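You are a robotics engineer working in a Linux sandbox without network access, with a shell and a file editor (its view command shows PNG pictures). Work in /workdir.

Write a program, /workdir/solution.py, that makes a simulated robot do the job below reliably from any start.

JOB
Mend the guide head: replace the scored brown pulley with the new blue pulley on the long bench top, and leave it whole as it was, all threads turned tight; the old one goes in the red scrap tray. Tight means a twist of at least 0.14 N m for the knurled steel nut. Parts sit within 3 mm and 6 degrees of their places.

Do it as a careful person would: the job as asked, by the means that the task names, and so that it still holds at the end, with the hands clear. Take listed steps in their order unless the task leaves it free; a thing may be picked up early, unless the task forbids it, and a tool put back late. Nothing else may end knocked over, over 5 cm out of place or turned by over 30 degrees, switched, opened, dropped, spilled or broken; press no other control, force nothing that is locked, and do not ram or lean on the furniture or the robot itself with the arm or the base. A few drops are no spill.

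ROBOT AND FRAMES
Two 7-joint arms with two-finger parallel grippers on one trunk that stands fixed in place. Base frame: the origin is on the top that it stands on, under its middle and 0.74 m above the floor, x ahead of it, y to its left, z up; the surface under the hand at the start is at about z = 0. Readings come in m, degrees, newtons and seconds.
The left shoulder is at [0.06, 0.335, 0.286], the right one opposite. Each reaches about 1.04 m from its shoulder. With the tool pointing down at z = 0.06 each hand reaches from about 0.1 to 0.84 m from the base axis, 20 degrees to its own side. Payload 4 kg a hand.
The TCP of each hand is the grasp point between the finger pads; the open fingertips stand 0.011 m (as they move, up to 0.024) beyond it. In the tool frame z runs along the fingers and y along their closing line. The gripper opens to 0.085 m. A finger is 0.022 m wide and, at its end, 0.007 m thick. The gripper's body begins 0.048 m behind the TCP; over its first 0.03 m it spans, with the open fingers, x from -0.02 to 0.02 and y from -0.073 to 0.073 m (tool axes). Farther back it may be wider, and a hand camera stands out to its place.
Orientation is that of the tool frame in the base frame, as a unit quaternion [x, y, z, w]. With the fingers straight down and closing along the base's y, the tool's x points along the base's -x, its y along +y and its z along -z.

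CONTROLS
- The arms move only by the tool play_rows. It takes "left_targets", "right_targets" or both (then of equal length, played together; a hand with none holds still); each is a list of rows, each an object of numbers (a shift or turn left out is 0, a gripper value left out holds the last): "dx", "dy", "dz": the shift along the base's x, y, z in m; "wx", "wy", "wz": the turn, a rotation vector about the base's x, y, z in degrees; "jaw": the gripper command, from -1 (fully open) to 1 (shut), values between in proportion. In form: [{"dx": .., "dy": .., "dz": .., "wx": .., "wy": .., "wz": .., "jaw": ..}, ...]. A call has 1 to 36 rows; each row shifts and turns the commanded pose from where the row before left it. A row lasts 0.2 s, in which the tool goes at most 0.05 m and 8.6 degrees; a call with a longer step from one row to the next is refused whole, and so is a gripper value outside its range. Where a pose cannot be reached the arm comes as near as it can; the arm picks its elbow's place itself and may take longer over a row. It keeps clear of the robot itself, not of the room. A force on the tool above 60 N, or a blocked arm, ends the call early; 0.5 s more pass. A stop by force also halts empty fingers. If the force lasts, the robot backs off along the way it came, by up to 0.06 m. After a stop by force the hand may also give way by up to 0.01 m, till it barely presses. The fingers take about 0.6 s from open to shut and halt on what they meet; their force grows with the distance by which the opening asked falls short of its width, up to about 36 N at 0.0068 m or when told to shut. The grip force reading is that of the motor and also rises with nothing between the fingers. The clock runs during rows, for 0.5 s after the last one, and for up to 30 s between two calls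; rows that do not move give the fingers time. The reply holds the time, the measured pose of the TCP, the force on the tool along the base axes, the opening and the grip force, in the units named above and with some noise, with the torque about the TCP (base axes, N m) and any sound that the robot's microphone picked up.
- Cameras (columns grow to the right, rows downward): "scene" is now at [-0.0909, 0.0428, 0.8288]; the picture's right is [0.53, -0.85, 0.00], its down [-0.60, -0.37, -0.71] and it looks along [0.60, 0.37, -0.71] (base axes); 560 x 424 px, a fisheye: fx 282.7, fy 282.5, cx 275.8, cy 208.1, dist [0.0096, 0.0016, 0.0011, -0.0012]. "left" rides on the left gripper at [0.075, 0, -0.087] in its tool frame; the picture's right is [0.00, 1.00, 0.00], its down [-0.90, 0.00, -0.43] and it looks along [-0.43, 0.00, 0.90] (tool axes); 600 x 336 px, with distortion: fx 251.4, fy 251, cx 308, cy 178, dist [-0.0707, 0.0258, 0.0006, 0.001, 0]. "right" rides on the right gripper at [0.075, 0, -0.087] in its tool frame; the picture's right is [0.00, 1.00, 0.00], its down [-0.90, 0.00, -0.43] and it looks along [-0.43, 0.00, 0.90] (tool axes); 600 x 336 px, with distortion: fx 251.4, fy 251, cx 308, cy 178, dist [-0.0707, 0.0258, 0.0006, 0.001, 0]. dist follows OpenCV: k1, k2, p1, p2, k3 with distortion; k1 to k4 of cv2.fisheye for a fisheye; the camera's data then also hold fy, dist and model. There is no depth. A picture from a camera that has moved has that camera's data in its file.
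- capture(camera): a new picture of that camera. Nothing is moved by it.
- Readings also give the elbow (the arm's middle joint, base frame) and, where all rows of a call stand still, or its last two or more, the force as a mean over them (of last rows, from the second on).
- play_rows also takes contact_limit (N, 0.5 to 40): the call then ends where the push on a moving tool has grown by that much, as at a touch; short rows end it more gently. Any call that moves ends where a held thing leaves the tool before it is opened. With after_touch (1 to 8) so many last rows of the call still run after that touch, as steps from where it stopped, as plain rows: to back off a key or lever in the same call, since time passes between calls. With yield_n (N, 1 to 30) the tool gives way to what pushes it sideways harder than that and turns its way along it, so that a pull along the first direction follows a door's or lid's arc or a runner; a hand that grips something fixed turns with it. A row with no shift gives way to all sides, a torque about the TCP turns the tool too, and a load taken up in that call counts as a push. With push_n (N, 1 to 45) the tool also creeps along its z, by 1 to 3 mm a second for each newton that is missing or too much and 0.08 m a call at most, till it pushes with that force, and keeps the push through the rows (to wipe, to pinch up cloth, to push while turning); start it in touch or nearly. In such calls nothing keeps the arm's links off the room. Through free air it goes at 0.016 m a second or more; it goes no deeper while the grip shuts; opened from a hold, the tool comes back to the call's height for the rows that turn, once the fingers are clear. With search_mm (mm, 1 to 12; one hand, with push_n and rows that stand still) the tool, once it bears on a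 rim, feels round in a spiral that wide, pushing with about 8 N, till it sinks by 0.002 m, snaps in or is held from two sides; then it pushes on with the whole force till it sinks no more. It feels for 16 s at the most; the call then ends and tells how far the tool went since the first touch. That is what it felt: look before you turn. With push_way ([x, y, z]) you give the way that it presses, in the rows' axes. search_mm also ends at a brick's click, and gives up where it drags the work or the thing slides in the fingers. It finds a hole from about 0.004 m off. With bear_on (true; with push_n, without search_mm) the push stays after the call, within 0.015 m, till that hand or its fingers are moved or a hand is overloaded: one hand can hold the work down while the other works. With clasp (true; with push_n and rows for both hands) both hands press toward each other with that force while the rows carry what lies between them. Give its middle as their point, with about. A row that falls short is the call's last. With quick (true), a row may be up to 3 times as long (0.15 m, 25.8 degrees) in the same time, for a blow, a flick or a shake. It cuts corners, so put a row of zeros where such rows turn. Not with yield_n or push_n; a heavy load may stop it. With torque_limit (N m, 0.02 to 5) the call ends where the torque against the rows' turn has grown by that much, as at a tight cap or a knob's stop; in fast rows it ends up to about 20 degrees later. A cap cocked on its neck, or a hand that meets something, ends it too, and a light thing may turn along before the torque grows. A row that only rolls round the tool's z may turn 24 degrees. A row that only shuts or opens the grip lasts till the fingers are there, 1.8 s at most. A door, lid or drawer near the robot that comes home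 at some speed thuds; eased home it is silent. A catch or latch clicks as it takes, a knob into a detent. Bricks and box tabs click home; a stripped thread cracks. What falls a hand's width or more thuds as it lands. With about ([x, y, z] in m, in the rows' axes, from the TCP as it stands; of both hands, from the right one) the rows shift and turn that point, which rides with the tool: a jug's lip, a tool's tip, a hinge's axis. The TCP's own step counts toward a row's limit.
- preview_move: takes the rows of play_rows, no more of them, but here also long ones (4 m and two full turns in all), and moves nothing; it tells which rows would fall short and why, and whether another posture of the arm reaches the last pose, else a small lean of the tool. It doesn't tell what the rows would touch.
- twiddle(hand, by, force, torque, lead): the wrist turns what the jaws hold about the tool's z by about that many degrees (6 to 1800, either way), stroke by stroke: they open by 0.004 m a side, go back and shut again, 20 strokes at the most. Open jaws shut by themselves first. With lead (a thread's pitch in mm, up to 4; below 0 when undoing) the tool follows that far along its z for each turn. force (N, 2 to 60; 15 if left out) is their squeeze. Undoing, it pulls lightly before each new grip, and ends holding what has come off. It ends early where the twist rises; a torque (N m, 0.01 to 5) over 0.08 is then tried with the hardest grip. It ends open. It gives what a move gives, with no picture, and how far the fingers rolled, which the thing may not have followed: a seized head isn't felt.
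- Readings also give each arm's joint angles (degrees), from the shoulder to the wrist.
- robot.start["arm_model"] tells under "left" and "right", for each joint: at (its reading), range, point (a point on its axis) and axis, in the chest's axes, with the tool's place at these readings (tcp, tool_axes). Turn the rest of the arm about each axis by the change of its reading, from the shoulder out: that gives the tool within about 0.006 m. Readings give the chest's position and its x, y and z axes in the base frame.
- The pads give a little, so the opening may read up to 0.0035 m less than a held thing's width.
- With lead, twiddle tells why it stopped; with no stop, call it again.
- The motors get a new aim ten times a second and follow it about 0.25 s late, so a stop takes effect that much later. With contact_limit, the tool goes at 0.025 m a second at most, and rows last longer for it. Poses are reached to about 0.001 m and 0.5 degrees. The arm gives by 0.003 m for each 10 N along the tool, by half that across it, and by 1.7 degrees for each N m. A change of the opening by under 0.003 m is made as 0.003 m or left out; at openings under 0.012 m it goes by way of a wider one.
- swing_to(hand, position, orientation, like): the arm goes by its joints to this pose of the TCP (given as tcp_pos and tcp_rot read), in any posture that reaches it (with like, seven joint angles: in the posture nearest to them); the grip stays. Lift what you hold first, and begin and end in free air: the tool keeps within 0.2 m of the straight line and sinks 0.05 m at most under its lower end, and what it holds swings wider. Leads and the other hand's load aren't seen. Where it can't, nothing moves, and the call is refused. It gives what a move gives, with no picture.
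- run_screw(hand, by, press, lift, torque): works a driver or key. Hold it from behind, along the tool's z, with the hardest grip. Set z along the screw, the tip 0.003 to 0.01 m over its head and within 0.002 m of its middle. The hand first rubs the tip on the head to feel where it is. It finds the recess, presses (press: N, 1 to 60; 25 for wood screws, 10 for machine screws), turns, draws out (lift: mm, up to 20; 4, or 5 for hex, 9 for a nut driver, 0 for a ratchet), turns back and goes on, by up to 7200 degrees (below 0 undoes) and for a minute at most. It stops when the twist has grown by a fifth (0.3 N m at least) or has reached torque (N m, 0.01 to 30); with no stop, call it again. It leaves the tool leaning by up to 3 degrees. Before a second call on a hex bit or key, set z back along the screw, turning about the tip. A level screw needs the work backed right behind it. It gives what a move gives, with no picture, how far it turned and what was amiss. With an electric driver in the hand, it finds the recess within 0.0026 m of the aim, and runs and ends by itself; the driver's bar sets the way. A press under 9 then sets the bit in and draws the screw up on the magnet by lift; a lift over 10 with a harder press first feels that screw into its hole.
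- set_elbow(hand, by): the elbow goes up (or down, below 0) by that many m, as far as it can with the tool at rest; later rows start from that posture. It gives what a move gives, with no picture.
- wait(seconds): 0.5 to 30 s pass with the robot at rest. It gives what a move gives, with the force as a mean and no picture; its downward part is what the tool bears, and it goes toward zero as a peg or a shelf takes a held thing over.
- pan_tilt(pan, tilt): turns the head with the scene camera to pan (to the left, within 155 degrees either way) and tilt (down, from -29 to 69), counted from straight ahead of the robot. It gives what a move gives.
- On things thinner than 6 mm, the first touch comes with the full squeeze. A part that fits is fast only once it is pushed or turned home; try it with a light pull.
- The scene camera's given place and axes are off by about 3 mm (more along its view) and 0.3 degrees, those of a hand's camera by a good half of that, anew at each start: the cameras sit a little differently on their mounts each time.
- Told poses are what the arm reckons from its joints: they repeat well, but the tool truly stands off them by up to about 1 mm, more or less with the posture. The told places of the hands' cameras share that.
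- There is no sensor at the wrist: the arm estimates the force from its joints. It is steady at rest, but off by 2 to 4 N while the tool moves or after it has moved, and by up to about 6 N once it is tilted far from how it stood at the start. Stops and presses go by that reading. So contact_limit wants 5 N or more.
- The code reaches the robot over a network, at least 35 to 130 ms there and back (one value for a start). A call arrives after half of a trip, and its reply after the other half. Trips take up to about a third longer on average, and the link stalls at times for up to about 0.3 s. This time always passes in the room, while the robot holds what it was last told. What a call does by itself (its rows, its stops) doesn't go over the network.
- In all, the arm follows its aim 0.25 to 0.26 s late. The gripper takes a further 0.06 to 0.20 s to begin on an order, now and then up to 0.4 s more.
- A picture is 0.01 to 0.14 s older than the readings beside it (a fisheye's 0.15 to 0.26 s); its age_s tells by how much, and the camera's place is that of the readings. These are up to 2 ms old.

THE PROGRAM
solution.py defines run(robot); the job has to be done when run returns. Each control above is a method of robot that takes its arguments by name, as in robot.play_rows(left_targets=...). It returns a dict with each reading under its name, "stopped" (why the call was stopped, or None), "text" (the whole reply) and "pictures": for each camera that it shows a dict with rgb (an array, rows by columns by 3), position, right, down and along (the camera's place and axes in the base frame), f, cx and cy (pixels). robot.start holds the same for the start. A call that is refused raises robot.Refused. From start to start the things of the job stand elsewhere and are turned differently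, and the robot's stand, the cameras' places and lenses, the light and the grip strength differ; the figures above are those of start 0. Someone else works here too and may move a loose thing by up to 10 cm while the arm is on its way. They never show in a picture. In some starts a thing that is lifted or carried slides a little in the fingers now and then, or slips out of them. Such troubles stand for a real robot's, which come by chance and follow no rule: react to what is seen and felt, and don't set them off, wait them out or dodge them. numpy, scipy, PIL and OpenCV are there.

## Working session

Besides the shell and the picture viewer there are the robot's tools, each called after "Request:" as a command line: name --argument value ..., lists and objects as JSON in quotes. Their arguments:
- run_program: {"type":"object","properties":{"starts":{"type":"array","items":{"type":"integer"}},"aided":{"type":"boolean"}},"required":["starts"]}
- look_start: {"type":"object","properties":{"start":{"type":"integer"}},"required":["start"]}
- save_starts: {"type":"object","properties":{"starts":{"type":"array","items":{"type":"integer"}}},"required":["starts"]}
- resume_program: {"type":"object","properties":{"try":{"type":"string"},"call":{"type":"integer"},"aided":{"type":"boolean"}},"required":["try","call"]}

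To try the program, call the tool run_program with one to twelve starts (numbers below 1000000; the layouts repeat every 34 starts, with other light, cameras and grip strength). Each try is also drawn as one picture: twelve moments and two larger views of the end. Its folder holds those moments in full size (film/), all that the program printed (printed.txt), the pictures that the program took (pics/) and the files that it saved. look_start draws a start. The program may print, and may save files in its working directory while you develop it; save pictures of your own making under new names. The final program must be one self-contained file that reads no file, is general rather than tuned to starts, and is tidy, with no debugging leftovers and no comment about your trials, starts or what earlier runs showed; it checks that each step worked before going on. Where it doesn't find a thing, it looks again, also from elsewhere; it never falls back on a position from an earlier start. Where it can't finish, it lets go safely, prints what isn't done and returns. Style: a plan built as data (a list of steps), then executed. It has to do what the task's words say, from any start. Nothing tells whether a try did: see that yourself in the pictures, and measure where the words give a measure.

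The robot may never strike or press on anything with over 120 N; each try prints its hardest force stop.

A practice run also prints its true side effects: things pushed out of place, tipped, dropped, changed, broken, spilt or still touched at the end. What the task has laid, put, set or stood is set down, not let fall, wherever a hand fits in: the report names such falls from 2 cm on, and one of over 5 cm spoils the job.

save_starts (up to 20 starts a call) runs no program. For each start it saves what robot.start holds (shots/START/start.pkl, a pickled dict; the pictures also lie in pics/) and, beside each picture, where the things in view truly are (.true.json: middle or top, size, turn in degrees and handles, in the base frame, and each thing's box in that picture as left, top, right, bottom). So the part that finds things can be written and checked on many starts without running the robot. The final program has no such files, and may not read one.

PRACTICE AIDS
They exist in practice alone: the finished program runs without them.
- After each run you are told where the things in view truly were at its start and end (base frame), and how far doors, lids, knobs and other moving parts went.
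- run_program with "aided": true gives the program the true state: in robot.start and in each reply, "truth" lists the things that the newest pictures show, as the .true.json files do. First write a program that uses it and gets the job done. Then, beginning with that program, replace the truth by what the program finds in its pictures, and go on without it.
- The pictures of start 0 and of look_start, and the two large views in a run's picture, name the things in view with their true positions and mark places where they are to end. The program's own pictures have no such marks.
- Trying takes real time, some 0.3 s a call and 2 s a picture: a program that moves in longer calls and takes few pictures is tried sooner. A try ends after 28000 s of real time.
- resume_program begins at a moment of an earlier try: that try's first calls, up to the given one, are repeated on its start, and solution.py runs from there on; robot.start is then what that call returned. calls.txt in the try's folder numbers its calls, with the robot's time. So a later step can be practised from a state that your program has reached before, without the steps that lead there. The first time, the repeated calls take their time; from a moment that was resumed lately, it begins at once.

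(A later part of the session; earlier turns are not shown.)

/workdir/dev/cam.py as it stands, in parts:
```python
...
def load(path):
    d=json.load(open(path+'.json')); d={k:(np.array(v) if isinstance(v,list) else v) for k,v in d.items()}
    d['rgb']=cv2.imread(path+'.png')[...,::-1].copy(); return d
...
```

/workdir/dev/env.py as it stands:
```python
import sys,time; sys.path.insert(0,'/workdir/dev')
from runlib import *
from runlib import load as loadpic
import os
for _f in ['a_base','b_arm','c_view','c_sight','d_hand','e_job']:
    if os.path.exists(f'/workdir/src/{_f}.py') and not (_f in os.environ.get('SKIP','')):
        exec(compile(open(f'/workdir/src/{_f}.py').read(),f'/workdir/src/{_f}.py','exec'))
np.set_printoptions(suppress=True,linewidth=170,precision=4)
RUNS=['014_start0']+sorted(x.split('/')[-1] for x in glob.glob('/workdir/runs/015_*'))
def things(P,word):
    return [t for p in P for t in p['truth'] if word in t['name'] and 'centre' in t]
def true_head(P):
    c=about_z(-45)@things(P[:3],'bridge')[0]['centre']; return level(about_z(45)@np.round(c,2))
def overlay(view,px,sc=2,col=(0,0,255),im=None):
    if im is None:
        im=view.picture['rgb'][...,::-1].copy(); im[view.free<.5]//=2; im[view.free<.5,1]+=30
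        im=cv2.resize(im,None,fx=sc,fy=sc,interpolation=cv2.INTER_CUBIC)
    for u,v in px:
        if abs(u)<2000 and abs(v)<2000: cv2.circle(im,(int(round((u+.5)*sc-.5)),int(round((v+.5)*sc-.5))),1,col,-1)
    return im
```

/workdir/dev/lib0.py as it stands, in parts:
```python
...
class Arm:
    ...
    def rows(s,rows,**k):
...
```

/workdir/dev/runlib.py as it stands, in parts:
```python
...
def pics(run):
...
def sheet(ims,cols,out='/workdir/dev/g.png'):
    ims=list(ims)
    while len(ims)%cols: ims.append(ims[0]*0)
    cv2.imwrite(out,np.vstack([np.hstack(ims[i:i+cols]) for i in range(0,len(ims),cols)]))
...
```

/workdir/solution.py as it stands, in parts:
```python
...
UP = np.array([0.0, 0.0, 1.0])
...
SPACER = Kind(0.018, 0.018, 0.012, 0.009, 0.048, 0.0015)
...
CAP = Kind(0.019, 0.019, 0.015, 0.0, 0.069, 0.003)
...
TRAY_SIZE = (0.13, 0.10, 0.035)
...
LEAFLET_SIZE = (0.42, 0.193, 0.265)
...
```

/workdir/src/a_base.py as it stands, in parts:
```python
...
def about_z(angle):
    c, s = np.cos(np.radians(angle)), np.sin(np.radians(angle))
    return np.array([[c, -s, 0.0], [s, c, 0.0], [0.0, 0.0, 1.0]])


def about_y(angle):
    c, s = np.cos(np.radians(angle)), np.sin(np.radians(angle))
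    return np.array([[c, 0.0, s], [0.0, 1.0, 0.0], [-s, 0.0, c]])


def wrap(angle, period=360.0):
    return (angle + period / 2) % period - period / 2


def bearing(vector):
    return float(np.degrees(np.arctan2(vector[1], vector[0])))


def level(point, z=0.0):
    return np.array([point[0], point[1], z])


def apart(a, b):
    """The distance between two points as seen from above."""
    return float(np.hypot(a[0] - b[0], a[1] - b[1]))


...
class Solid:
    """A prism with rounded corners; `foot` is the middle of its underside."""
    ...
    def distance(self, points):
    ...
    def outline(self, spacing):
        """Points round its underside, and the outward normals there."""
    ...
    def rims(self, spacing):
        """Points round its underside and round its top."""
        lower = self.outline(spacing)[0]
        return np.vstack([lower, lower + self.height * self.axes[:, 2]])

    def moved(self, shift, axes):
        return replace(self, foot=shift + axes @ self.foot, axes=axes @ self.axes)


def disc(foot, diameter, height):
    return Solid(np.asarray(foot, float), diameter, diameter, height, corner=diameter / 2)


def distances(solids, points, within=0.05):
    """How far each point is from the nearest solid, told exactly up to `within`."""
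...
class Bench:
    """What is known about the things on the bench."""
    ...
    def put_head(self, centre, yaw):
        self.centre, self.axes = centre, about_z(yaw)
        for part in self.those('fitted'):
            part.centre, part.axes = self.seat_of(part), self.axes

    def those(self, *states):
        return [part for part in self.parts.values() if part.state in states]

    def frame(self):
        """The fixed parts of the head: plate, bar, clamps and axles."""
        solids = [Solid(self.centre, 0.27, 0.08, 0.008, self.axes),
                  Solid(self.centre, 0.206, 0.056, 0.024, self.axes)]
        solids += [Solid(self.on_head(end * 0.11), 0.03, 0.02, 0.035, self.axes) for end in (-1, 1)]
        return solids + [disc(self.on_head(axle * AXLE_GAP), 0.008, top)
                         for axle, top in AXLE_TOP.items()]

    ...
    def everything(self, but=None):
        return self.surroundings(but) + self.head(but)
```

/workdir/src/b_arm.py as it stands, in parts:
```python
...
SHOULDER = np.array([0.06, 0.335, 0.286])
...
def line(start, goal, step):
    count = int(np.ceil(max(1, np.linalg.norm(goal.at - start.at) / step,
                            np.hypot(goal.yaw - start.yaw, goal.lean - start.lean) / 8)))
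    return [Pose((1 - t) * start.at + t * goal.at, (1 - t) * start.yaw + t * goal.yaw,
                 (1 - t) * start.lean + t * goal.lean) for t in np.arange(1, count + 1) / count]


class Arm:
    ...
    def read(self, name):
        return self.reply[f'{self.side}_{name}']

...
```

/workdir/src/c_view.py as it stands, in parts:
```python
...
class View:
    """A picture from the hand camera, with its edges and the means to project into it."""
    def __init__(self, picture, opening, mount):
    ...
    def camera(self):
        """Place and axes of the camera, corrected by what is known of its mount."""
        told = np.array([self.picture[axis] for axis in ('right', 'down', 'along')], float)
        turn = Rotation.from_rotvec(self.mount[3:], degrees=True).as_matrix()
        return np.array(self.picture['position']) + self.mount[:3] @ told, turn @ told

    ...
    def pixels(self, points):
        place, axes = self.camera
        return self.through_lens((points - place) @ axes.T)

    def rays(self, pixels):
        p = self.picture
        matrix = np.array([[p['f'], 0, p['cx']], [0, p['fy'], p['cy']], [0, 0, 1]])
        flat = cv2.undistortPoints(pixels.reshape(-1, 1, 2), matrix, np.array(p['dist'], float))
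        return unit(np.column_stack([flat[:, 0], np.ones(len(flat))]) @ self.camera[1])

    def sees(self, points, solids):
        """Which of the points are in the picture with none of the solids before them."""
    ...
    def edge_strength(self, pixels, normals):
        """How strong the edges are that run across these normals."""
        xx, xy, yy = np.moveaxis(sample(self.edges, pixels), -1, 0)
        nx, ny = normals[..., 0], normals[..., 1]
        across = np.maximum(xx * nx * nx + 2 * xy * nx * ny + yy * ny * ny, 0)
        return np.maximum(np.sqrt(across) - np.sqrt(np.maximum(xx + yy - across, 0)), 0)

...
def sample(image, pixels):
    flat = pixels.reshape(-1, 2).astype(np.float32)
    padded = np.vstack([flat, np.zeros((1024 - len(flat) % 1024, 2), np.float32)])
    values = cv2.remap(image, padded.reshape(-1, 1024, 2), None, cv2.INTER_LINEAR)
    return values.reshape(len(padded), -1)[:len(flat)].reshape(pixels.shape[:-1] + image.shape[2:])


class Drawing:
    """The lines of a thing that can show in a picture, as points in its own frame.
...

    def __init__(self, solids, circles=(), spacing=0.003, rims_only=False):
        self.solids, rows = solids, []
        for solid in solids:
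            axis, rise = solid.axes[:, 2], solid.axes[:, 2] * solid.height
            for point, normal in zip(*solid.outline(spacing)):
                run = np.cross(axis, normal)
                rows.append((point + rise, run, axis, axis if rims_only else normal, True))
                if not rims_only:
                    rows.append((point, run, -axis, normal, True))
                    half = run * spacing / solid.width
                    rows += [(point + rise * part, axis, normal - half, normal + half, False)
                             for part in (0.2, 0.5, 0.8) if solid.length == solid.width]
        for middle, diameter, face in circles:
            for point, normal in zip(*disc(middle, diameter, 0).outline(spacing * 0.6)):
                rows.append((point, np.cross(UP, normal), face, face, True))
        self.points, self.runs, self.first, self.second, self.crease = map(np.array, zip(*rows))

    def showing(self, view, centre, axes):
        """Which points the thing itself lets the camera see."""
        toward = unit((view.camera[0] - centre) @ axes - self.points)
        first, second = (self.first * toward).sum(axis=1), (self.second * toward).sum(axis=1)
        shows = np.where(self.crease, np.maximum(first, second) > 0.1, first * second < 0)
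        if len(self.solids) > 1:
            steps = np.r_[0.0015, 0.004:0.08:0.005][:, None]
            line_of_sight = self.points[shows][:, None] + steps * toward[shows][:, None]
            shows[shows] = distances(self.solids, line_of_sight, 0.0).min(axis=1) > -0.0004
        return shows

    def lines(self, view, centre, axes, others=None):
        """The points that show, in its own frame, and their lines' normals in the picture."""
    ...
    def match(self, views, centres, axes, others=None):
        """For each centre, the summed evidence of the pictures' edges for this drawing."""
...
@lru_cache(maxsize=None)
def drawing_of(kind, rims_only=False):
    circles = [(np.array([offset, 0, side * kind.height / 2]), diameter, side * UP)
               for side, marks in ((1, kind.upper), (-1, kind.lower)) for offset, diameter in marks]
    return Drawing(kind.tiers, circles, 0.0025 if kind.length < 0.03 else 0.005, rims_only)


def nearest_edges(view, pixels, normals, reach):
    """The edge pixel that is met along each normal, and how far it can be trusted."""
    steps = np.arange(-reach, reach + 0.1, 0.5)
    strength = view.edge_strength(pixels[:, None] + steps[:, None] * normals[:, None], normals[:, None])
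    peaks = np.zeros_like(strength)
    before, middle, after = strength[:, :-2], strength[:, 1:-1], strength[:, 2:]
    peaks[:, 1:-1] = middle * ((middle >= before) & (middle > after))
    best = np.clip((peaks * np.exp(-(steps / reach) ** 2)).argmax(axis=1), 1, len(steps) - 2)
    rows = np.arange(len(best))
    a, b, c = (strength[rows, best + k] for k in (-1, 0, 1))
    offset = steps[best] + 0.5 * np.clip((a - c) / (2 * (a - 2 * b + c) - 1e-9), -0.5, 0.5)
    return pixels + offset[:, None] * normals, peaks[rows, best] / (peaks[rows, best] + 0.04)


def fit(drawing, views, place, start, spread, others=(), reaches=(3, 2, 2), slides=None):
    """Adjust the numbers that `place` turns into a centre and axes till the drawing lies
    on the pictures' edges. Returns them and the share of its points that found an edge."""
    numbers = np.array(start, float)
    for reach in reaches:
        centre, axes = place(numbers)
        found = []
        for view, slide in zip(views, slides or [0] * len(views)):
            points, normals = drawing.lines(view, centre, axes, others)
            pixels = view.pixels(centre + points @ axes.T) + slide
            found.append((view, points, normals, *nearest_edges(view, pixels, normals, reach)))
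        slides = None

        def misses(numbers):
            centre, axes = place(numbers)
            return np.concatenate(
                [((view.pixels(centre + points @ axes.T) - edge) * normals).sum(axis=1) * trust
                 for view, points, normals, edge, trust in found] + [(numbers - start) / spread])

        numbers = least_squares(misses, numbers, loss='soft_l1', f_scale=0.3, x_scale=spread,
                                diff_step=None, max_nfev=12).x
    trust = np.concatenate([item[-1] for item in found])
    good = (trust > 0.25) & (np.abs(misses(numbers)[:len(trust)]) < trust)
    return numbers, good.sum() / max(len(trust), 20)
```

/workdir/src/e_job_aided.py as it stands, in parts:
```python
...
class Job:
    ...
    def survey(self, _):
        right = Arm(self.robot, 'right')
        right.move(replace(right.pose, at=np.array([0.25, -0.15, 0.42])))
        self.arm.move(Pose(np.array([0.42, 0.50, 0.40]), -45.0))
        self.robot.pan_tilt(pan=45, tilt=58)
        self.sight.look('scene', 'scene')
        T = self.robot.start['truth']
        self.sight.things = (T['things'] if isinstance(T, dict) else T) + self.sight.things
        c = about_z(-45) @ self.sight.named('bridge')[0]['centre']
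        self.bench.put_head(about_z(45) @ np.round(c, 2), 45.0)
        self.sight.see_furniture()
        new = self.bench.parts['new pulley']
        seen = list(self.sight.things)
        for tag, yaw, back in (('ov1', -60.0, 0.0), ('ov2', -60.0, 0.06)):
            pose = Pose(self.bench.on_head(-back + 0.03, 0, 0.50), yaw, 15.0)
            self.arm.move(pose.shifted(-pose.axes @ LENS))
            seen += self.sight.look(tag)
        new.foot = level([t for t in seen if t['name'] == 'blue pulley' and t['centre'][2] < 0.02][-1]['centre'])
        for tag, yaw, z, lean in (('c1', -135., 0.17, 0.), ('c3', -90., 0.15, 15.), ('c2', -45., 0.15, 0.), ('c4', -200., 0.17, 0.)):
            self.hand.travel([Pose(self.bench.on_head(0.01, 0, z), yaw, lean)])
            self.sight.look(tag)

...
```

View /workdir/dev/g.png

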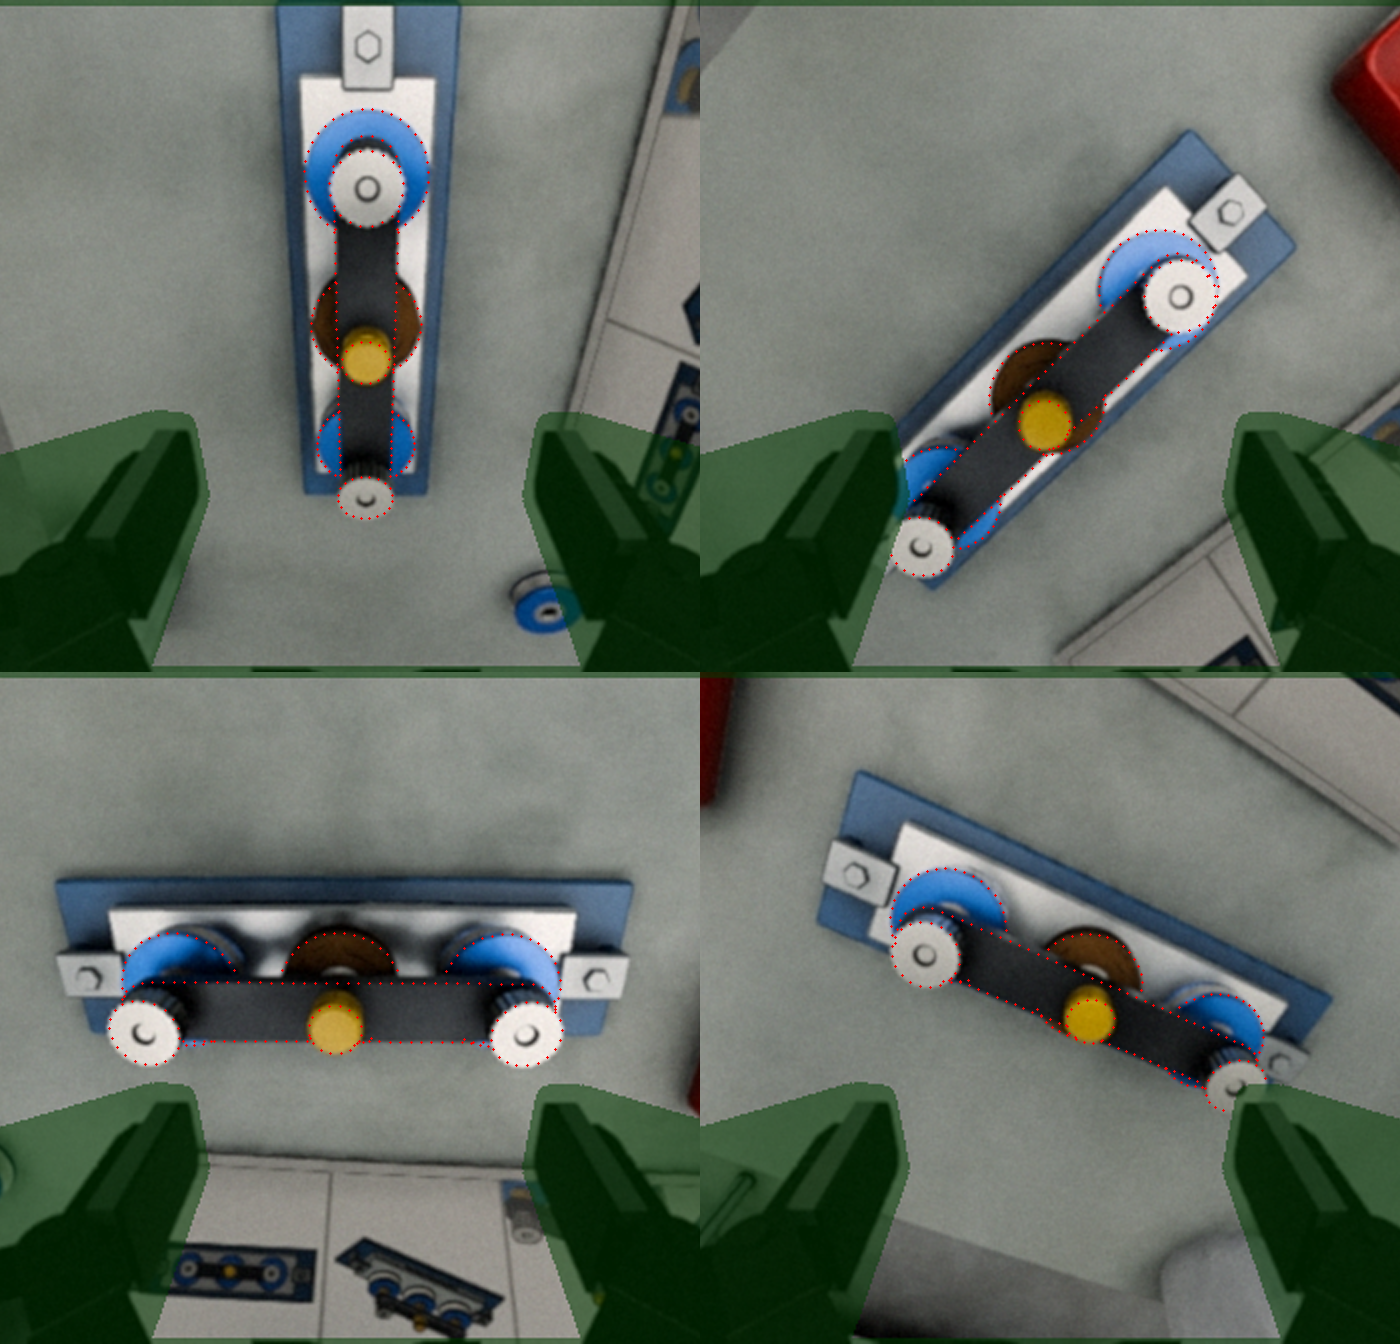

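```bash
cd /workdir; python3 - <<'E'
s=open('src/c_view.py').read()
old=s[s.index("    def __init__(self, solids, circles"):s.index("    def showing")]
new='''    def __init__(self, parts, tops_only):
        self.solids, rows = [], []
        for kind, centre in parts:
            spacing, black = 0.0025 if kind.length < 0.03 else 0.005, kind.colour == 'black'
            tiers = [tier.moved(centre, np.eye(3)) for tier in kind.tiers]
            self.solids += tiers
            for tier in tiers:
                for point, normal in zip(*tier.outline(spacing)):
                    run, rise = np.cross(UP, normal), UP * tier.height
                    rows.append((point + rise, run, UP, normal, not black))
                    if black or not tops_only:
                        rows.append((point, run, -UP, normal, not black))
                    if not (kind.oblong or tops_only):
                        half = run * spacing / tier.width
                        rows += [(point + rise * share, UP, normal - half, normal + half, False)
                                 for share in (0.2, 0.5, 0.8)]
            for face, circles in ((UP, kind.upper), (-UP, kind.lower)):
                for offset, diameter in () if black else circles:
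                    circle = disc(centre + face * kind.height / 2 + [offset, 0, 0], diameter, 0)
                    rows += [(point, np.cross(UP, normal), face, face, True)
                             for point, normal in zip(*circle.outline(0.0018))]
        self.points, self.runs, self.first, self.second, self.crease = map(np.array, zip(*rows))

'''
s=s.replace(old,new)
old=s[s.index("def drawing_of"):s.index("def nearest_edges")]
new='''def drawing_of(kind, tops_only=False):
    return Drawing([(kind, np.zeros(3))], tops_only)


'''
s=s.replace(old,new)
s=s.replace("x_scale=spread,\n                                diff_step=None, max_nfev=12)","x_scale=spread,\n                                max_nfev=12)")
open('src/c_view.py','w').write(s)
E
cat > dev/t_cal.py <<'E'
exec(open('/workdir/dev/env.py').read())
b0=Bench(); b0.put_head(np.zeros(3),0)
D=Drawing([(replace(p.kind,upper=(),lower=()),p.centre) for p in b0.those('fitted') if p.kind is not SPACER],True)
M={}
for run in RUNS:
    P=pics(run); mount=np.zeros(6); c0=true_head(P)
    tags={'c1':.085,'c2':.085,'c3':.085,'c4':.085,'hover:far nut':.041,'hover:near nut':.041}
    V=[View(loadpic([p for p in P if p['tag']==t][0]['file']),w,mount) for t,w in tags.items()]
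    t=time.time()
    start=np.r_[c0[:2]+[0.002,-0.002],46,np.zeros(6)]
    def place(x):
        mount[:]=x[3:]; return level(x),about_z(x[2])
    slides=[]
    for v in V:
        c,a=place(start); pts,n=D.lines(v,c,a,[]); px=v.pixels(c+pts@a.T)
        g=np.array(list(product(range(-14,15),repeat=2))); s=v.edge_strength(px+g[:,None],n); slides.append(g[(s/(s+.04)).sum(1).argmax()])
    x,q=fit(D,V,place,start,np.array([.01,.01,2,.002,.002,.003,.2,.2,.2]),reaches=(5,3,2,2),slides=slides)
    print(run,'head err mm',((x[:2]-c0[:2])*1e3).round(2),'yaw',round(x[2],2),'mount',(x[3:6]*1e3).round(1),x[6:].round(2),'q',round(q,2),'t',round(time.time()-t,1))
    M[run]=x
pickle.dump(M,open('dev/mounts.pkl','wb'))
E
SKIP=d_hand python3 dev/t_cal.py
```

```text
014_start0 head err mm [-0.25  0.16] yaw 45.18 mount [ 0.9  1.8 -0.1] [0.04 0.05 0.15] q 0.73 t 0.2
015_start1 head err mm [-0.42  0.01] yaw 45.02 mount [ 0.1  0.8 -0.6] [ 0.13 -0.11  0.04] q 0.66 t 0.2
015_start10 head err mm [-0.3  -0.01] yaw 45.12 mount [0.1 2.6 1.4] [ 0.   -0.04  0.06] q 0.66 t 0.2
015_start12 head err mm [-0.75 -0.07] yaw 44.96 mount [ 0.1  0.6 -4.7] [ 0.02 -0.    0.03] q 0.7 t 0.2
015_start15 head err mm [-0.95 -0.5 ] yaw 44.95 mount [0.4 2.7 3.2] [0.06 0.   0.01] q 0.74 t 0.2
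015_start18 head err mm [ 0.13 -0.23] yaw 45.04 mount [-1.1  0.1 -2.7] [-0.09 -0.23 -0.04] q 0.73 t 0.2
015_start2 head err mm [ 0.9  -0.21] yaw 45.11 mount [-0.4  0.1  1.3] [ 0.   -0.24  0.4 ] q 0.75 t 0.2
015_start21 head err mm [ 0.1  -0.33] yaw 44.98 mount [0.7 0.4 0.5] [0.07 0.03 0.02] q 0.73 t 0.2
015_start24 head err mm [-0.35  0.14] yaw 45.0 mount [ 1.4  1.1 -5. ] [ 0.13  0.05 -0.58] q 0.76 t 0.2
015_start27 head err mm [0.29 0.04] yaw 44.91 mount [-1.  -0.5  4. ] [0.07 0.   0.1 ] q 0.77 t 0.2
015_start33 head err mm [ 0.45 -0.25] yaw 45.06 mount [-1.5 -1.1 -5.5] [0.09 0.02 0.11] q 0.71 t 0.2
015_start5 head err mm [ 0.32 -0.42] yaw 45.01 mount [-0.5 -0.4  1.4] [ 0.38  0.04 -0.02] q 0.76 t 0.2
015_start9 head err mm [ 0.42 -0.44] yaw 45.0 mount [ 1.4 -0.5 -2.9] [ 0.07 -0.2  -0.07] q 0.76 t 0.2
```

```bash
cd /workdir; cat > src/c_sight.py <<'E'


# ------------------------------------------------------------------------- finding things

def ground_grid(middle, radius, step):
    span = np.arange(-radius, radius + step / 2, step)
    return level(middle) + np.dstack([*np.meshgrid(span, span), np.zeros((len(span),) * 2)])


def offsets(radius, step, heights=(0.0,)):
    span = np.arange(-radius, radius + step / 2, step)
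    return np.array(list(product(span, span, heights)))


def candidates(views, colour, size, middle, radius, heights, solids):
    """Places where the views show a patch of this colour and size, the likeliest first."""
    grid, found = ground_grid(middle, radius, 0.003), []
    maps = [view.likeness(colour) for view in views]
    for z in heights:
        points, votes = grid + z * UP, np.zeros(grid.shape[:2], np.float32)
        for view, likeness in zip(views, maps):
            vote = sample(likeness, view.pixels(points))
            some = vote > 0.05
            votes[some] += vote[some] * view.sees(points[some], solids)
        votes = cv2.GaussianBlur(votes, (0, 0), size / 0.009) / len(views)
        room = distances(solids, points)
        votes *= (room > 0.004) & ((room < 0.02) | (z == heights[0]))
        peaks = (votes == cv2.dilate(votes, np.ones((5, 5)))) & (votes > 0.06)
        found += zip(votes[peaks], points[peaks])
    places = []
    for _, point in sorted(found, key=lambda item: -item[0]):
        if all(np.linalg.norm(point - other) > 0.018 for other in places):
            places.append(point)
    return places


def head_drawing():
    model = Bench()
    model.put_head(np.zeros(3), 0.0)
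    return Drawing([(replace(part.kind, upper=(), lower=()), part.centre)
                    for part in model.those('fitted') if part.kind is not SPACER], True)


def find_head(views, middle):
    """The centre and yaw of the head, known by its cap and what lies round that; or None."""
    drawing, tries = head_drawing(), []
    for cap in candidates(views, 'yellow', CAP.width, middle, 0.4, [CAP.seat + CAP.height], [])[:12]:
        centres = level(cap) + offsets(0.006, 0.002)
        for yaw in range(0, 180, 3):
            evidence = drawing.match(views, centres, about_z(yaw))
            tries.append((evidence.max(), [*centres[evidence.argmax(), :2], yaw]))
    if not tries:
        return None
    best, share = fit(drawing, views, lambda n: (level(n), about_z(n[2])),
                      max(tries, key=lambda item: item[0])[1], np.array([0.01, 0.01, 5]))
    outward = bearing(level(best) - SHOULDER)
    return (level(best), outward + wrap(best[2] - outward, 180)) if share > 0.5 else None


def measure_head(views, centre, yaw, mount):
    """Fit the head's place and the camera's mount together; the mount is changed in place."""
    def place(numbers):
        mount[:] = numbers[3:]
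        return level(numbers), about_z(numbers[2])

    drawing, slides, shifts = head_drawing(), [], offsets(14, 1)[:, None, :2]
    for view in views:
        points, normals = drawing.lines(view, centre, about_z(yaw), [])
        strength = view.edge_strength(view.pixels(centre + points @ about_z(yaw).T) + shifts, normals)
        slides.append(shifts[(strength / (strength + 0.04)).sum(axis=1).argmax()])
    spread = np.array([0.01, 0.01, 2, 0.002, 0.002, 0.003, 0.2, 0.2, 0.2])
    numbers, share = fit(drawing, views, place, [*centre[:2], yaw, 0, 0, 0, 0, 0, 0], spread,
                         reaches=(5, 3, 2, 2), slides=slides)
    return (place(numbers)[0], numbers[2]) if share > 0.5 else None


def stereo_points(first, second):
    """Points in space from corners that are followed between two views."""
    a, b = (view.colour.mean(axis=2).astype(np.uint8) for view in (first, second))
    corners = cv2.goodFeaturesToTrack(a, 900, 0.01, 4, mask=first.free.astype(np.uint8))
    ray = first.rays(corners)
    guess = second.pixels(first.camera[0] + ray * (0.1 - first.camera[0][2]) / ray[:, 2:])
    moved = cv2.calcOpticalFlowPyrLK(a, b, corners, guess.astype(np.float32)[:, None], winSize=(13, 13),
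                                     maxLevel=2, flags=cv2.OPTFLOW_USE_INITIAL_FLOW)[0]
    other, base = second.rays(moved), second.camera[0] - first.camera[0]
    normal = np.cross(ray, other)
    depth = (np.cross(base, other) * normal).sum(axis=1) / ((normal * normal).sum(axis=1) + 1e-12)
    points = first.camera[0] + ray * depth[:, None]
    miss = np.linalg.norm(second.pixels(points) - moved[:, 0], axis=1)
    return points[(miss < 0.8) & (sample(second.free, moved[:, 0]) > 0.9)]


def find_leaflet(pairs, centre):
    """A wedge that surely holds the leaflet, from the print on its leaning face; or None."""
    points = np.vstack([stereo_points(*pair) for pair in pairs]) - centre
    points = points[(points[:, 2] > 0.02) & (points[:, 2] < LEAFLET_SIZE[2])
                    & (np.hypot(points[:, 0], points[:, 1]) < 0.6)]
    inside = np.zeros(len(points), bool)
    for yaw in range(0, 360, 2):
        foot = points @ about_z(yaw)[:, 1] - LEAFLET_SLOPE * points[:, 2]
        near = (np.abs(foot[:, None] - foot) < 0.004) & (foot[:, None] > 0)
        if near.any() and near.sum(axis=1).max() > inside.sum():
            inside, best = near[near.sum(axis=1).argmax()], yaw
    if inside.sum() < 25:
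        return None
    face = points[inside]
    best, foot = least_squares(
        lambda n: face @ about_z(n[0])[:, 1] - LEAFLET_SLOPE * face[:, 2] - n[1],
        [best, 0.1], loss='soft_l1', f_scale=0.002).x
    along = np.sort(face @ about_z(best)[:, 0])
    along = max(np.split(along, np.flatnonzero(np.diff(along) > 0.1) + 1), key=len)
    length, depth, height = LEAFLET_SIZE
    middle = centre + about_z(best) @ [(along[1] + along[-2]) / 2, foot + depth / 2 - 0.003, 0]
    length = max(2 * length - (along[-2] - along[1]), length + 0.04)
    return Solid(middle, length, depth, height, about_z(best), slope=LEAFLET_SLOPE)


def find_tray(views, middle, solids):
    """The red tray, or None."""
    grid, (length, width, height) = ground_grid(middle, 0.45, 0.003), TRAY_SIZE
    votes = np.zeros(grid.shape[:2], np.float32)
    for view in views:
        red, ends = view.likeness('red'), [view.pixels(grid + z * UP) for z in (0.005, height)]
        shown = np.minimum(*(sample(view.free, end) for end in ends))
        votes += shown * (2 * np.minimum(*(sample(red, end) for end in ends)) - 1)
    best = (0.25, None)
    for yaw in range(0, 180, 3):
        shape = Solid(np.zeros(3), length, width, 1.0, about_z(yaw), 0.01)
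        inside = shape.distance(ground_grid(np.zeros(3), 0.09, 0.003) + UP / 2) < 0
        fullness = cv2.filter2D(np.clip(votes, -1, 1), -1, inside / np.float32(inside.sum()))
        if fullness.max() > best[0]:
            foot = grid[fullness > fullness.max() - 0.01].mean(axis=0)
            best = (fullness.max(), Solid(foot, length, width, height, about_z(yaw)))
    return best[1]


def attitudes(kind, anyhow):
    """Ways a part may lie: as it rests on a flat top, or tilted anyhow."""
    if kind.oblong:
        tilts, rolls = ((0, 12, -12, 24, -24), (0, 30, -30, 60, -60, 90)) if anyhow else ((0,), (0, 90))
        return [about_z(yaw) @ about_y(tilt) @ Rotation.from_euler('x', roll, degrees=True).as_matrix()
                for yaw in range(0, 180, 6 if anyhow else 3) for tilt in tilts for roll in rolls]
    tilts = range(0, 181, 18) if anyhow else (0, 90, 180) + ((49,) if kind.collar else ())
    return [about_z(yaw) @ about_y(tilt) for tilt in tilts if tilt <= 90 or not kind.reversible
            for yaw in np.linspace(0, 360, int(20 * np.sin(np.radians(tilt))) + 1, endpoint=False)]


def lowest(kind, axes):
    """How far below its middle a part reaches."""
    return -min((rim @ axes[2]).min() for rim in rims_of(kind))


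@lru_cache(maxsize=None)
def rims_of(kind):
    return [tier.rims(0.003) for tier in kind.tiers]


def locate_upright(part, views, solids, radius):
    """The centre and axes of a part that stands about where it is thought to; or None."""
    kind, yaw = part.kind, bearing(part.axes[:, 0])
    drawing, centres = drawing_of(kind, True), part.centre + offsets(radius, 0.0007)
    tries = [(drawing.match(views, centres, about_z(yaw + turn), solids), yaw + turn)
             for turn in ((-4, -2, 0, 2, 4) if kind.oblong else (0,))]
    evidence, yaw = max(tries, key=lambda item: item[0].max())

    def place(numbers):
        return level(numbers, part.centre[2]), about_z(numbers[2] if kind.oblong else 0.0)

    numbers, share = fit(drawing, views, place, [*centres[evidence.argmax(), :2], yaw],
                         np.array([0.005, 0.005, 3]), solids)
    return (*place(numbers), share)


def locate_anyhow(kind, views, near, solids, anyhow):
    """The best reading of the views as a part near this place: evidence, centre, axes."""
    drawing, tries = drawing_of(kind), []
    reach, step = (0.045, 0.003) if kind.oblong else (0.25 * kind.width + 0.006, 0.002)
    for axes in attitudes(kind, anyhow):
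        if anyhow:
            centres = near + offsets(reach, step, np.arange(-0.009, 0.01, 0.003))
        else:
            centres = level(near, lowest(kind, axes)) + offsets(reach, step)
        evidence = drawing.match(views, centres, axes, solids)
        tries.append((evidence.max(), centres[evidence.argmax()], axes))
    readings = []
    for _, centre, axes in sorted(tries, key=lambda item: -item[0])[:8]:
        def place(numbers):
            return numbers[:3], Rotation.from_rotvec(numbers[3:], degrees=True).as_matrix() @ axes

        numbers, share = fit(drawing, views, place, [*centre, 0, 0, 0],
                             np.array([0.003, 0.003, 0.002, 5, 5, 5]), solids, (3, 2))
        centre, axes = place(numbers)
        sunk = distances(solids, centre + np.vstack(rims_of(kind)) @ axes.T).min() < -0.005
        if not sunk and centre[2] > lowest(kind, axes) - 0.004:
            readings.append((drawing.match(views, centre[None], axes, solids)[0], share, centre, axes))
    return max(readings, key=lambda item: item[0], default=None)
E
cat > dev/t_find.py <<'E'
exec(open('/workdir/dev/env.py').read())
M=pickle.load(open('/workdir/dev/mounts.pkl','rb'))
for run in RUNS:
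    P=pics(run); mount=np.zeros(6); c0=true_head(P)
    V=[View(loadpic(p['file']),.085,mount) for p in P if p['tag'] in('ov1','ov2')]
    t=time.time(); h=find_head(V,c0+[.05,-.04,0]); t1=time.time()-t
    out=f"{run} head {((h[0]-c0)*1e3)[:2].round(1)} {h[1]:.1f} {t1:.1f}s"
    mount[:]=M[run][3:]
    t=time.time(); L=find_leaflet([V],c0); T=things(P,'leaflet')[0]
    if L:
        q=(np.array(T['centre'])-L.foot)@L.axes
        out+=f" | leaf along {q[0]*1e3:.0f} across {q[1]*1e3:.1f} yaw {wrap(bearing(L.axes[:,0])-T['yaw'],180):.1f} len {L.length:.2f} {time.time()-t:.1f}s"
    t=time.time(); tr=find_tray(V,c0,[]); T=things(P,'tray')[0]
    if tr: out+=f" | tray {((tr.foot-T['centre'])*1e3)[:2].round(1)} {wrap(bearing(tr.axes[:,0])-T['yaw'],180):.0f} {time.time()-t:.1f}s"
    b=Bench(); b.put_head(*h); b.leaflet=L; b.tray=tr
    t=time.time(); C=candidates(V,'blue',0.05,c0,0.45,[0.018],b.everything()); T=[x for x in things(P[:3],'blue pulley') if x['centre'][2]<.02][0]
    out+=f" | pulley rank {[i for i,c in enumerate(C) if apart(c,T['centre'])<.015]} of {len(C)} {time.time()-t:.1f}s"
    print(out)
E
SKIP=d_hand python3 dev/t_find.py
```

```text
Traceback (most recent call last):
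  File "/workdir/dev/t_find.py", line 9, in <module>
    t=time.time(); L=find_leaflet([V],c0); T=things(P,'leaflet')[0]
                     ~~~~~~~~~~~~^^^^^^^^
  File "/workdir/src/c_sight.py", line 95, in find_leaflet
    points = np.vstack([stereo_points(*pair) for pair in pairs]) - centre
                        ~~~~~~~~~~~~~^^^^^^^
  File "/workdir/src/c_sight.py", line 83, in stereo_points
    moved = cv2.calcOpticalFlowPyrLK(a, b, corners, guess.astype(np.float32)[:, None], winSize=(13, 13),
            ~~~~~~~~~~~~~~~~~~~~~~~~^^^^^^^^^^^^^^^^^^^^^^^^^^^^^^^^^^^^^^^^^^^^^^^^^^^^^^^^^^^^^^^^^^^^
cv2.error: OpenCV(4.12.0) :-1: error: (-5:Bad argument) in function 'calcOpticalFlowPyrLK'
> Overload resolution failed:
>  - Layout of the output array nextPts is incompatible with cv::Mat
>  - Expected Ptr<cv::UMat> for argument 'nextPts'
```

```bash
cd /workdir; python3 - <<'E'
s=open('src/c_sight.py').read()
s=s.replace("""    moved = cv2.calcOpticalFlowPyrLK(a, b, corners, guess.astype(np.float32)[:, None], winSize=(13, 13),
                                     maxLevel=2, flags=cv2.OPTFLOW_USE_INITIAL_FLOW)[0]
""","""    moved = cv2.calcOpticalFlowPyrLK(
        a, b, corners, np.ascontiguousarray(guess[:, None], np.float32),
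        winSize=(13, 13), maxLevel=2, flags=cv2.OPTFLOW_USE_INITIAL_FLOW)[0]
""")
open('src/c_sight.py','w').write(s)
E
SKIP=d_hand python3 dev/t_find.py
```

```text
014_start0 head [-2.2  1.5] 45.0 1.4s | leaf along -87 across -7.6 yaw -3.5 len 0.65 0.0s | tray [-1.7  0.5] 0 0.5s | pulley rank [0] of 2 0.2s
015_start1 head [-2.3  1. ] 44.9 1.4s | leaf along -86 across -7.7 yaw -0.1 len 0.67 0.0s | tray [-1.7  0.5] 0 0.4s | pulley rank [0] of 5 0.2s
015_start10 head [-2.1  2.3] 44.9 1.7s | leaf along -46 across -10.1 yaw -1.5 len 0.57 0.0s | tray [-1.  -0.2] 0 0.4s | pulley rank [0] of 6 0.2s
015_start12 head [-1.9 -0.1] 44.8 2.3s | leaf along -121 across -18.3 yaw 2.2 len 0.72 0.0s | tray [-1.7  0.5] 0 0.4s | pulley rank [1] of 6 0.2s
015_start15 head [-4.1  3.3] 45.0 1.9s | leaf along -123 across -23.6 yaw 2.2 len 0.72 0.0s | tray [-1.7  0.2] 0 0.4s | pulley rank [0] of 1 0.1s
015_start18 head [ 0.5 -1.2] 45.0 1.9s | leaf along -142 across -51.2 yaw -7.2 len 0.74 0.0s | tray [-0.5  0.8] 0 0.4s | pulley rank [0] of 2 0.1s
015_start2 head [ 0.  -0.6] 44.7 1.8s | leaf along 28 across -29.5 yaw -0.6 len 0.64 0.0s | tray [1.3 0.5] 0 0.5s | pulley rank [0] of 3 0.1s
015_start21 head [-0.9 -0.3] 45.1 1.7s | leaf along -56 across -28.4 yaw -0.6 len 0.65 0.0s | tray [-0.2 -1. ] 0 0.4s | pulley rank [0] of 6 0.2s
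015_start24 head [-5.3 -0. ] 43.7 2.0s | tray [-3.3 -1.2] 0 0.4s | pulley rank [0] of 3 0.1s
015_start27 head [0.9 1. ] 44.7 2.5s | leaf along -90 across -5.6 yaw 1.3 len 0.65 0.0s | tray [1.3 0.2] 0 0.5s | pulley rank [0] of 4 0.1s
015_start33 head [ 2.8 -0.5] 44.9 1.4s | tray [0.7 0.8] 0 0.5s | pulley rank [0] of 3 0.2s
015_start5 head [-0.2  2. ] 45.1 1.8s | leaf along -129 across -28.7 yaw -1.2 len 0.70 0.0s | pulley rank [0] of 3 0.1s
015_start9 head [-2.1 -3. ] 45.0 1.8s | leaf along 42 across -30.7 yaw 1.0 len 0.66 0.0s | tray [-0.8 -0.7] 0 0.5s | pulley rank [0] of 5 0.2s
```

```bash
cd /workdir; cat > dev/t_leaf.py <<'E'
exec(open('/workdir/dev/env.py').read())
M=pickle.load(open('/workdir/dev/mounts.pkl','rb'))
ims=[]
for run in ['015_start5','015_start9','015_start24']:
    P=pics(run); mount=M[run][3:]; c0=true_head(P)
    V=[View(loadpic(p['file']),.085,mount) for p in P if p['tag'] in('ov1','ov2')]
    T=things(P,'leaflet')[0]; pts=stereo_points(*V); q=(pts-level(T['centre']))@about_z(T['yaw'])
    im=overlay(V[0],V[0].pixels(pts),1)
    W=Solid(level(T['centre']),.42,.193,.265,about_z(T['yaw']))
    overlay(V[0],V[0].pixels(W.outline(.01)[0]),1,(255,0,0),im)
    g=np.full((336,400,3),255,np.uint8)
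    cv2.line(g,(200-96,320),(200,320-265),(255,0,0)); cv2.line(g,(200+96,320),(200,320-265),(255,0,0))
    for x,y,z in q:
        if abs(x)<.22 and abs(y)<.2 and abs(z)<.4: cv2.circle(g,(int(200+y*1e3),int(320-z*1e3)),1,(0,0,255),-1)
    ims.append(np.hstack([im,g]))
sheet(ims,1)
E
SKIP=d_hand python3 dev/t_leaf.py
```

```text
(no output)
```

View /workdir/dev/g.png

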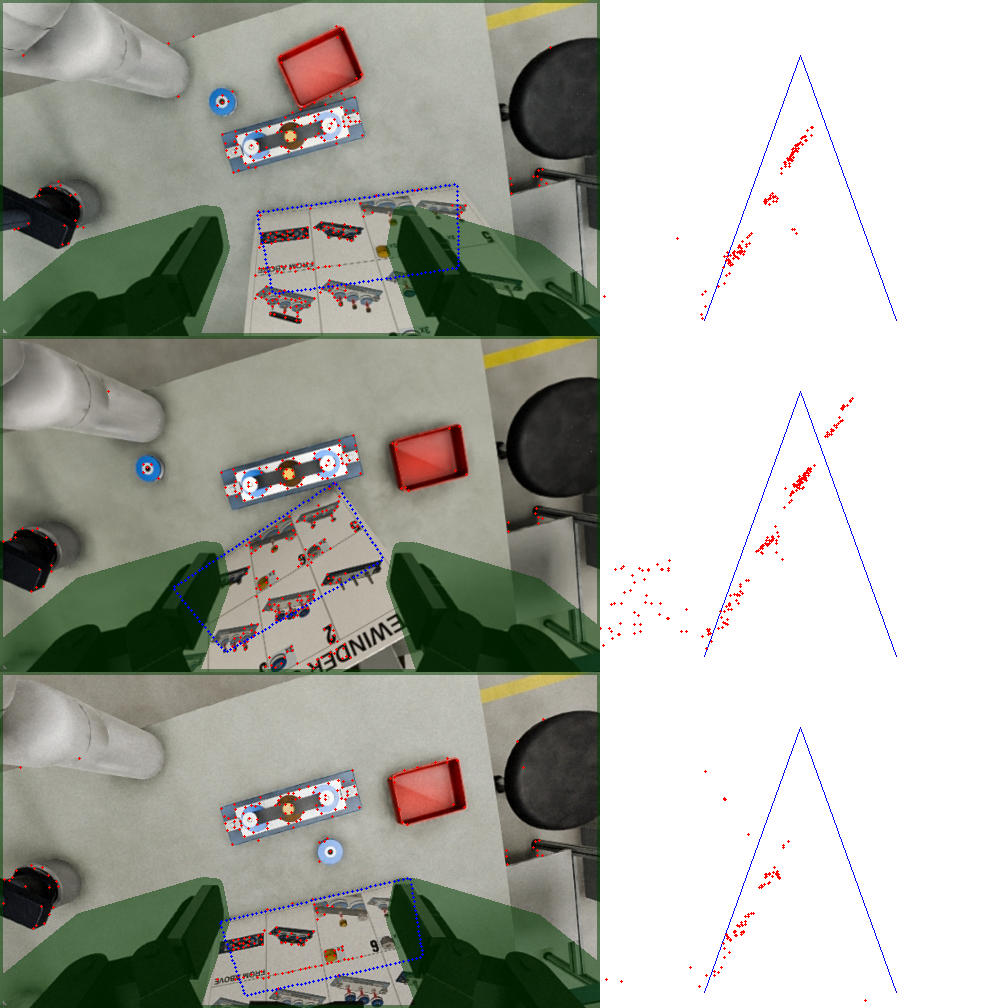

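```bash
cd /workdir; cat > dev/t_leaf.py <<'E'
exec(open('/workdir/dev/env.py').read())
M=pickle.load(open('/workdir/dev/mounts.pkl','rb'))
for run in RUNS:
    P=pics(run); mount=M[run][3:]; c0=true_head(P)
    V=[View(loadpic(p['file']),.085,mount) for p in P if p['tag'] in('ov1','ov2')]
    T=things(P,'leaflet')[0]; pts=stereo_points(*V); q=(pts-level(T['centre']))@about_z(T['yaw'])
    q=q[(abs(q[:,0])<.21)&(abs(q[:,1]+.0965-.6*q[:,2])<.02)&(q[:,2]>0.01)]
    x=least_squares(lambda n:q[:,1]-n[0]-n[1]*q[:,2]-n[2]*q[:,0],[-.1,.6,0],loss='cauchy',f_scale=.002).x
    print(run,len(q),x,q[:,0].min().round(3),q[:,0].max().round(3),q[:,2].max().round(3))
E
SKIP=d_hand python3 dev/t_leaf.py
cat > dev/t_frame.py <<'E'
exec(open('/workdir/dev/env.py').read())
M=pickle.load(open('/workdir/dev/mounts.pkl','rb'))
run='015_start12';P=pics(run); x=M[run]; b=Bench(); b.put_head(level(x),x[2])
ims=[]
for t in ['c1','c2','over:new pulley','hover:new pulley']:
    v=View(loadpic([p for p in P if p['tag']==t][0]['file']),.085,x[3:]); v.free[:]=1
    im=None
    if t=='hover:new pulley': v=View(loadpic([p for p in P if p['tag']=='scrapped:old pulley'][0]['file']),.085,x[3:]); v.free[:]=1
    for s,col in zip(b.frame(),[(0,0,255),(0,255,0),(0,255,255),(0,255,255),(255,0,255),(255,0,255),(255,0,255)]): im=overlay(v,v.pixels(s.rims(.004)),2,col,im)
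    ims.append(im[:,250:950])
sheet(ims[:2],2)
E
SKIP=d_hand python3 dev/t_frame.py
```

```text
014_start0 78 [-0.1039  0.5759  0.0099] -0.038 0.194 0.182
015_start1 84 [-0.1019  0.5594  0.0264] -0.181 0.198 0.182
015_start10 68 [-0.0965  0.5239 -0.0113] -0.111 0.19 0.185
015_start12 126 [-0.0973  0.5667 -0.028 ] -0.2 0.197 0.223
015_start15 149 [-0.1012  0.5789  0.0058] -0.198 0.204 0.222
015_start18 109 [-0.102   0.589   0.0109] -0.197 0.204 0.224
015_start2 141 [-0.0963  0.55    0.0088] -0.195 0.112 0.225
015_start21 116 [-0.1014  0.5755 -0.0084] -0.106 0.155 0.193
015_start24 66 [-0.0977  0.6212 -0.0446] -0.049 0.194 0.15
015_start27 98 [-0.1027  0.5798  0.0171] -0.191 0.202 0.186
015_start33 54 [-0.0865  0.4858  0.0225] -0.191 0.02 0.18
015_start5 122 [-0.1009  0.5717 -0.0047] -0.194 0.2 0.193
015_start9 150 [-0.098   0.5717 -0.0005] -0.206 0.055 0.257
```

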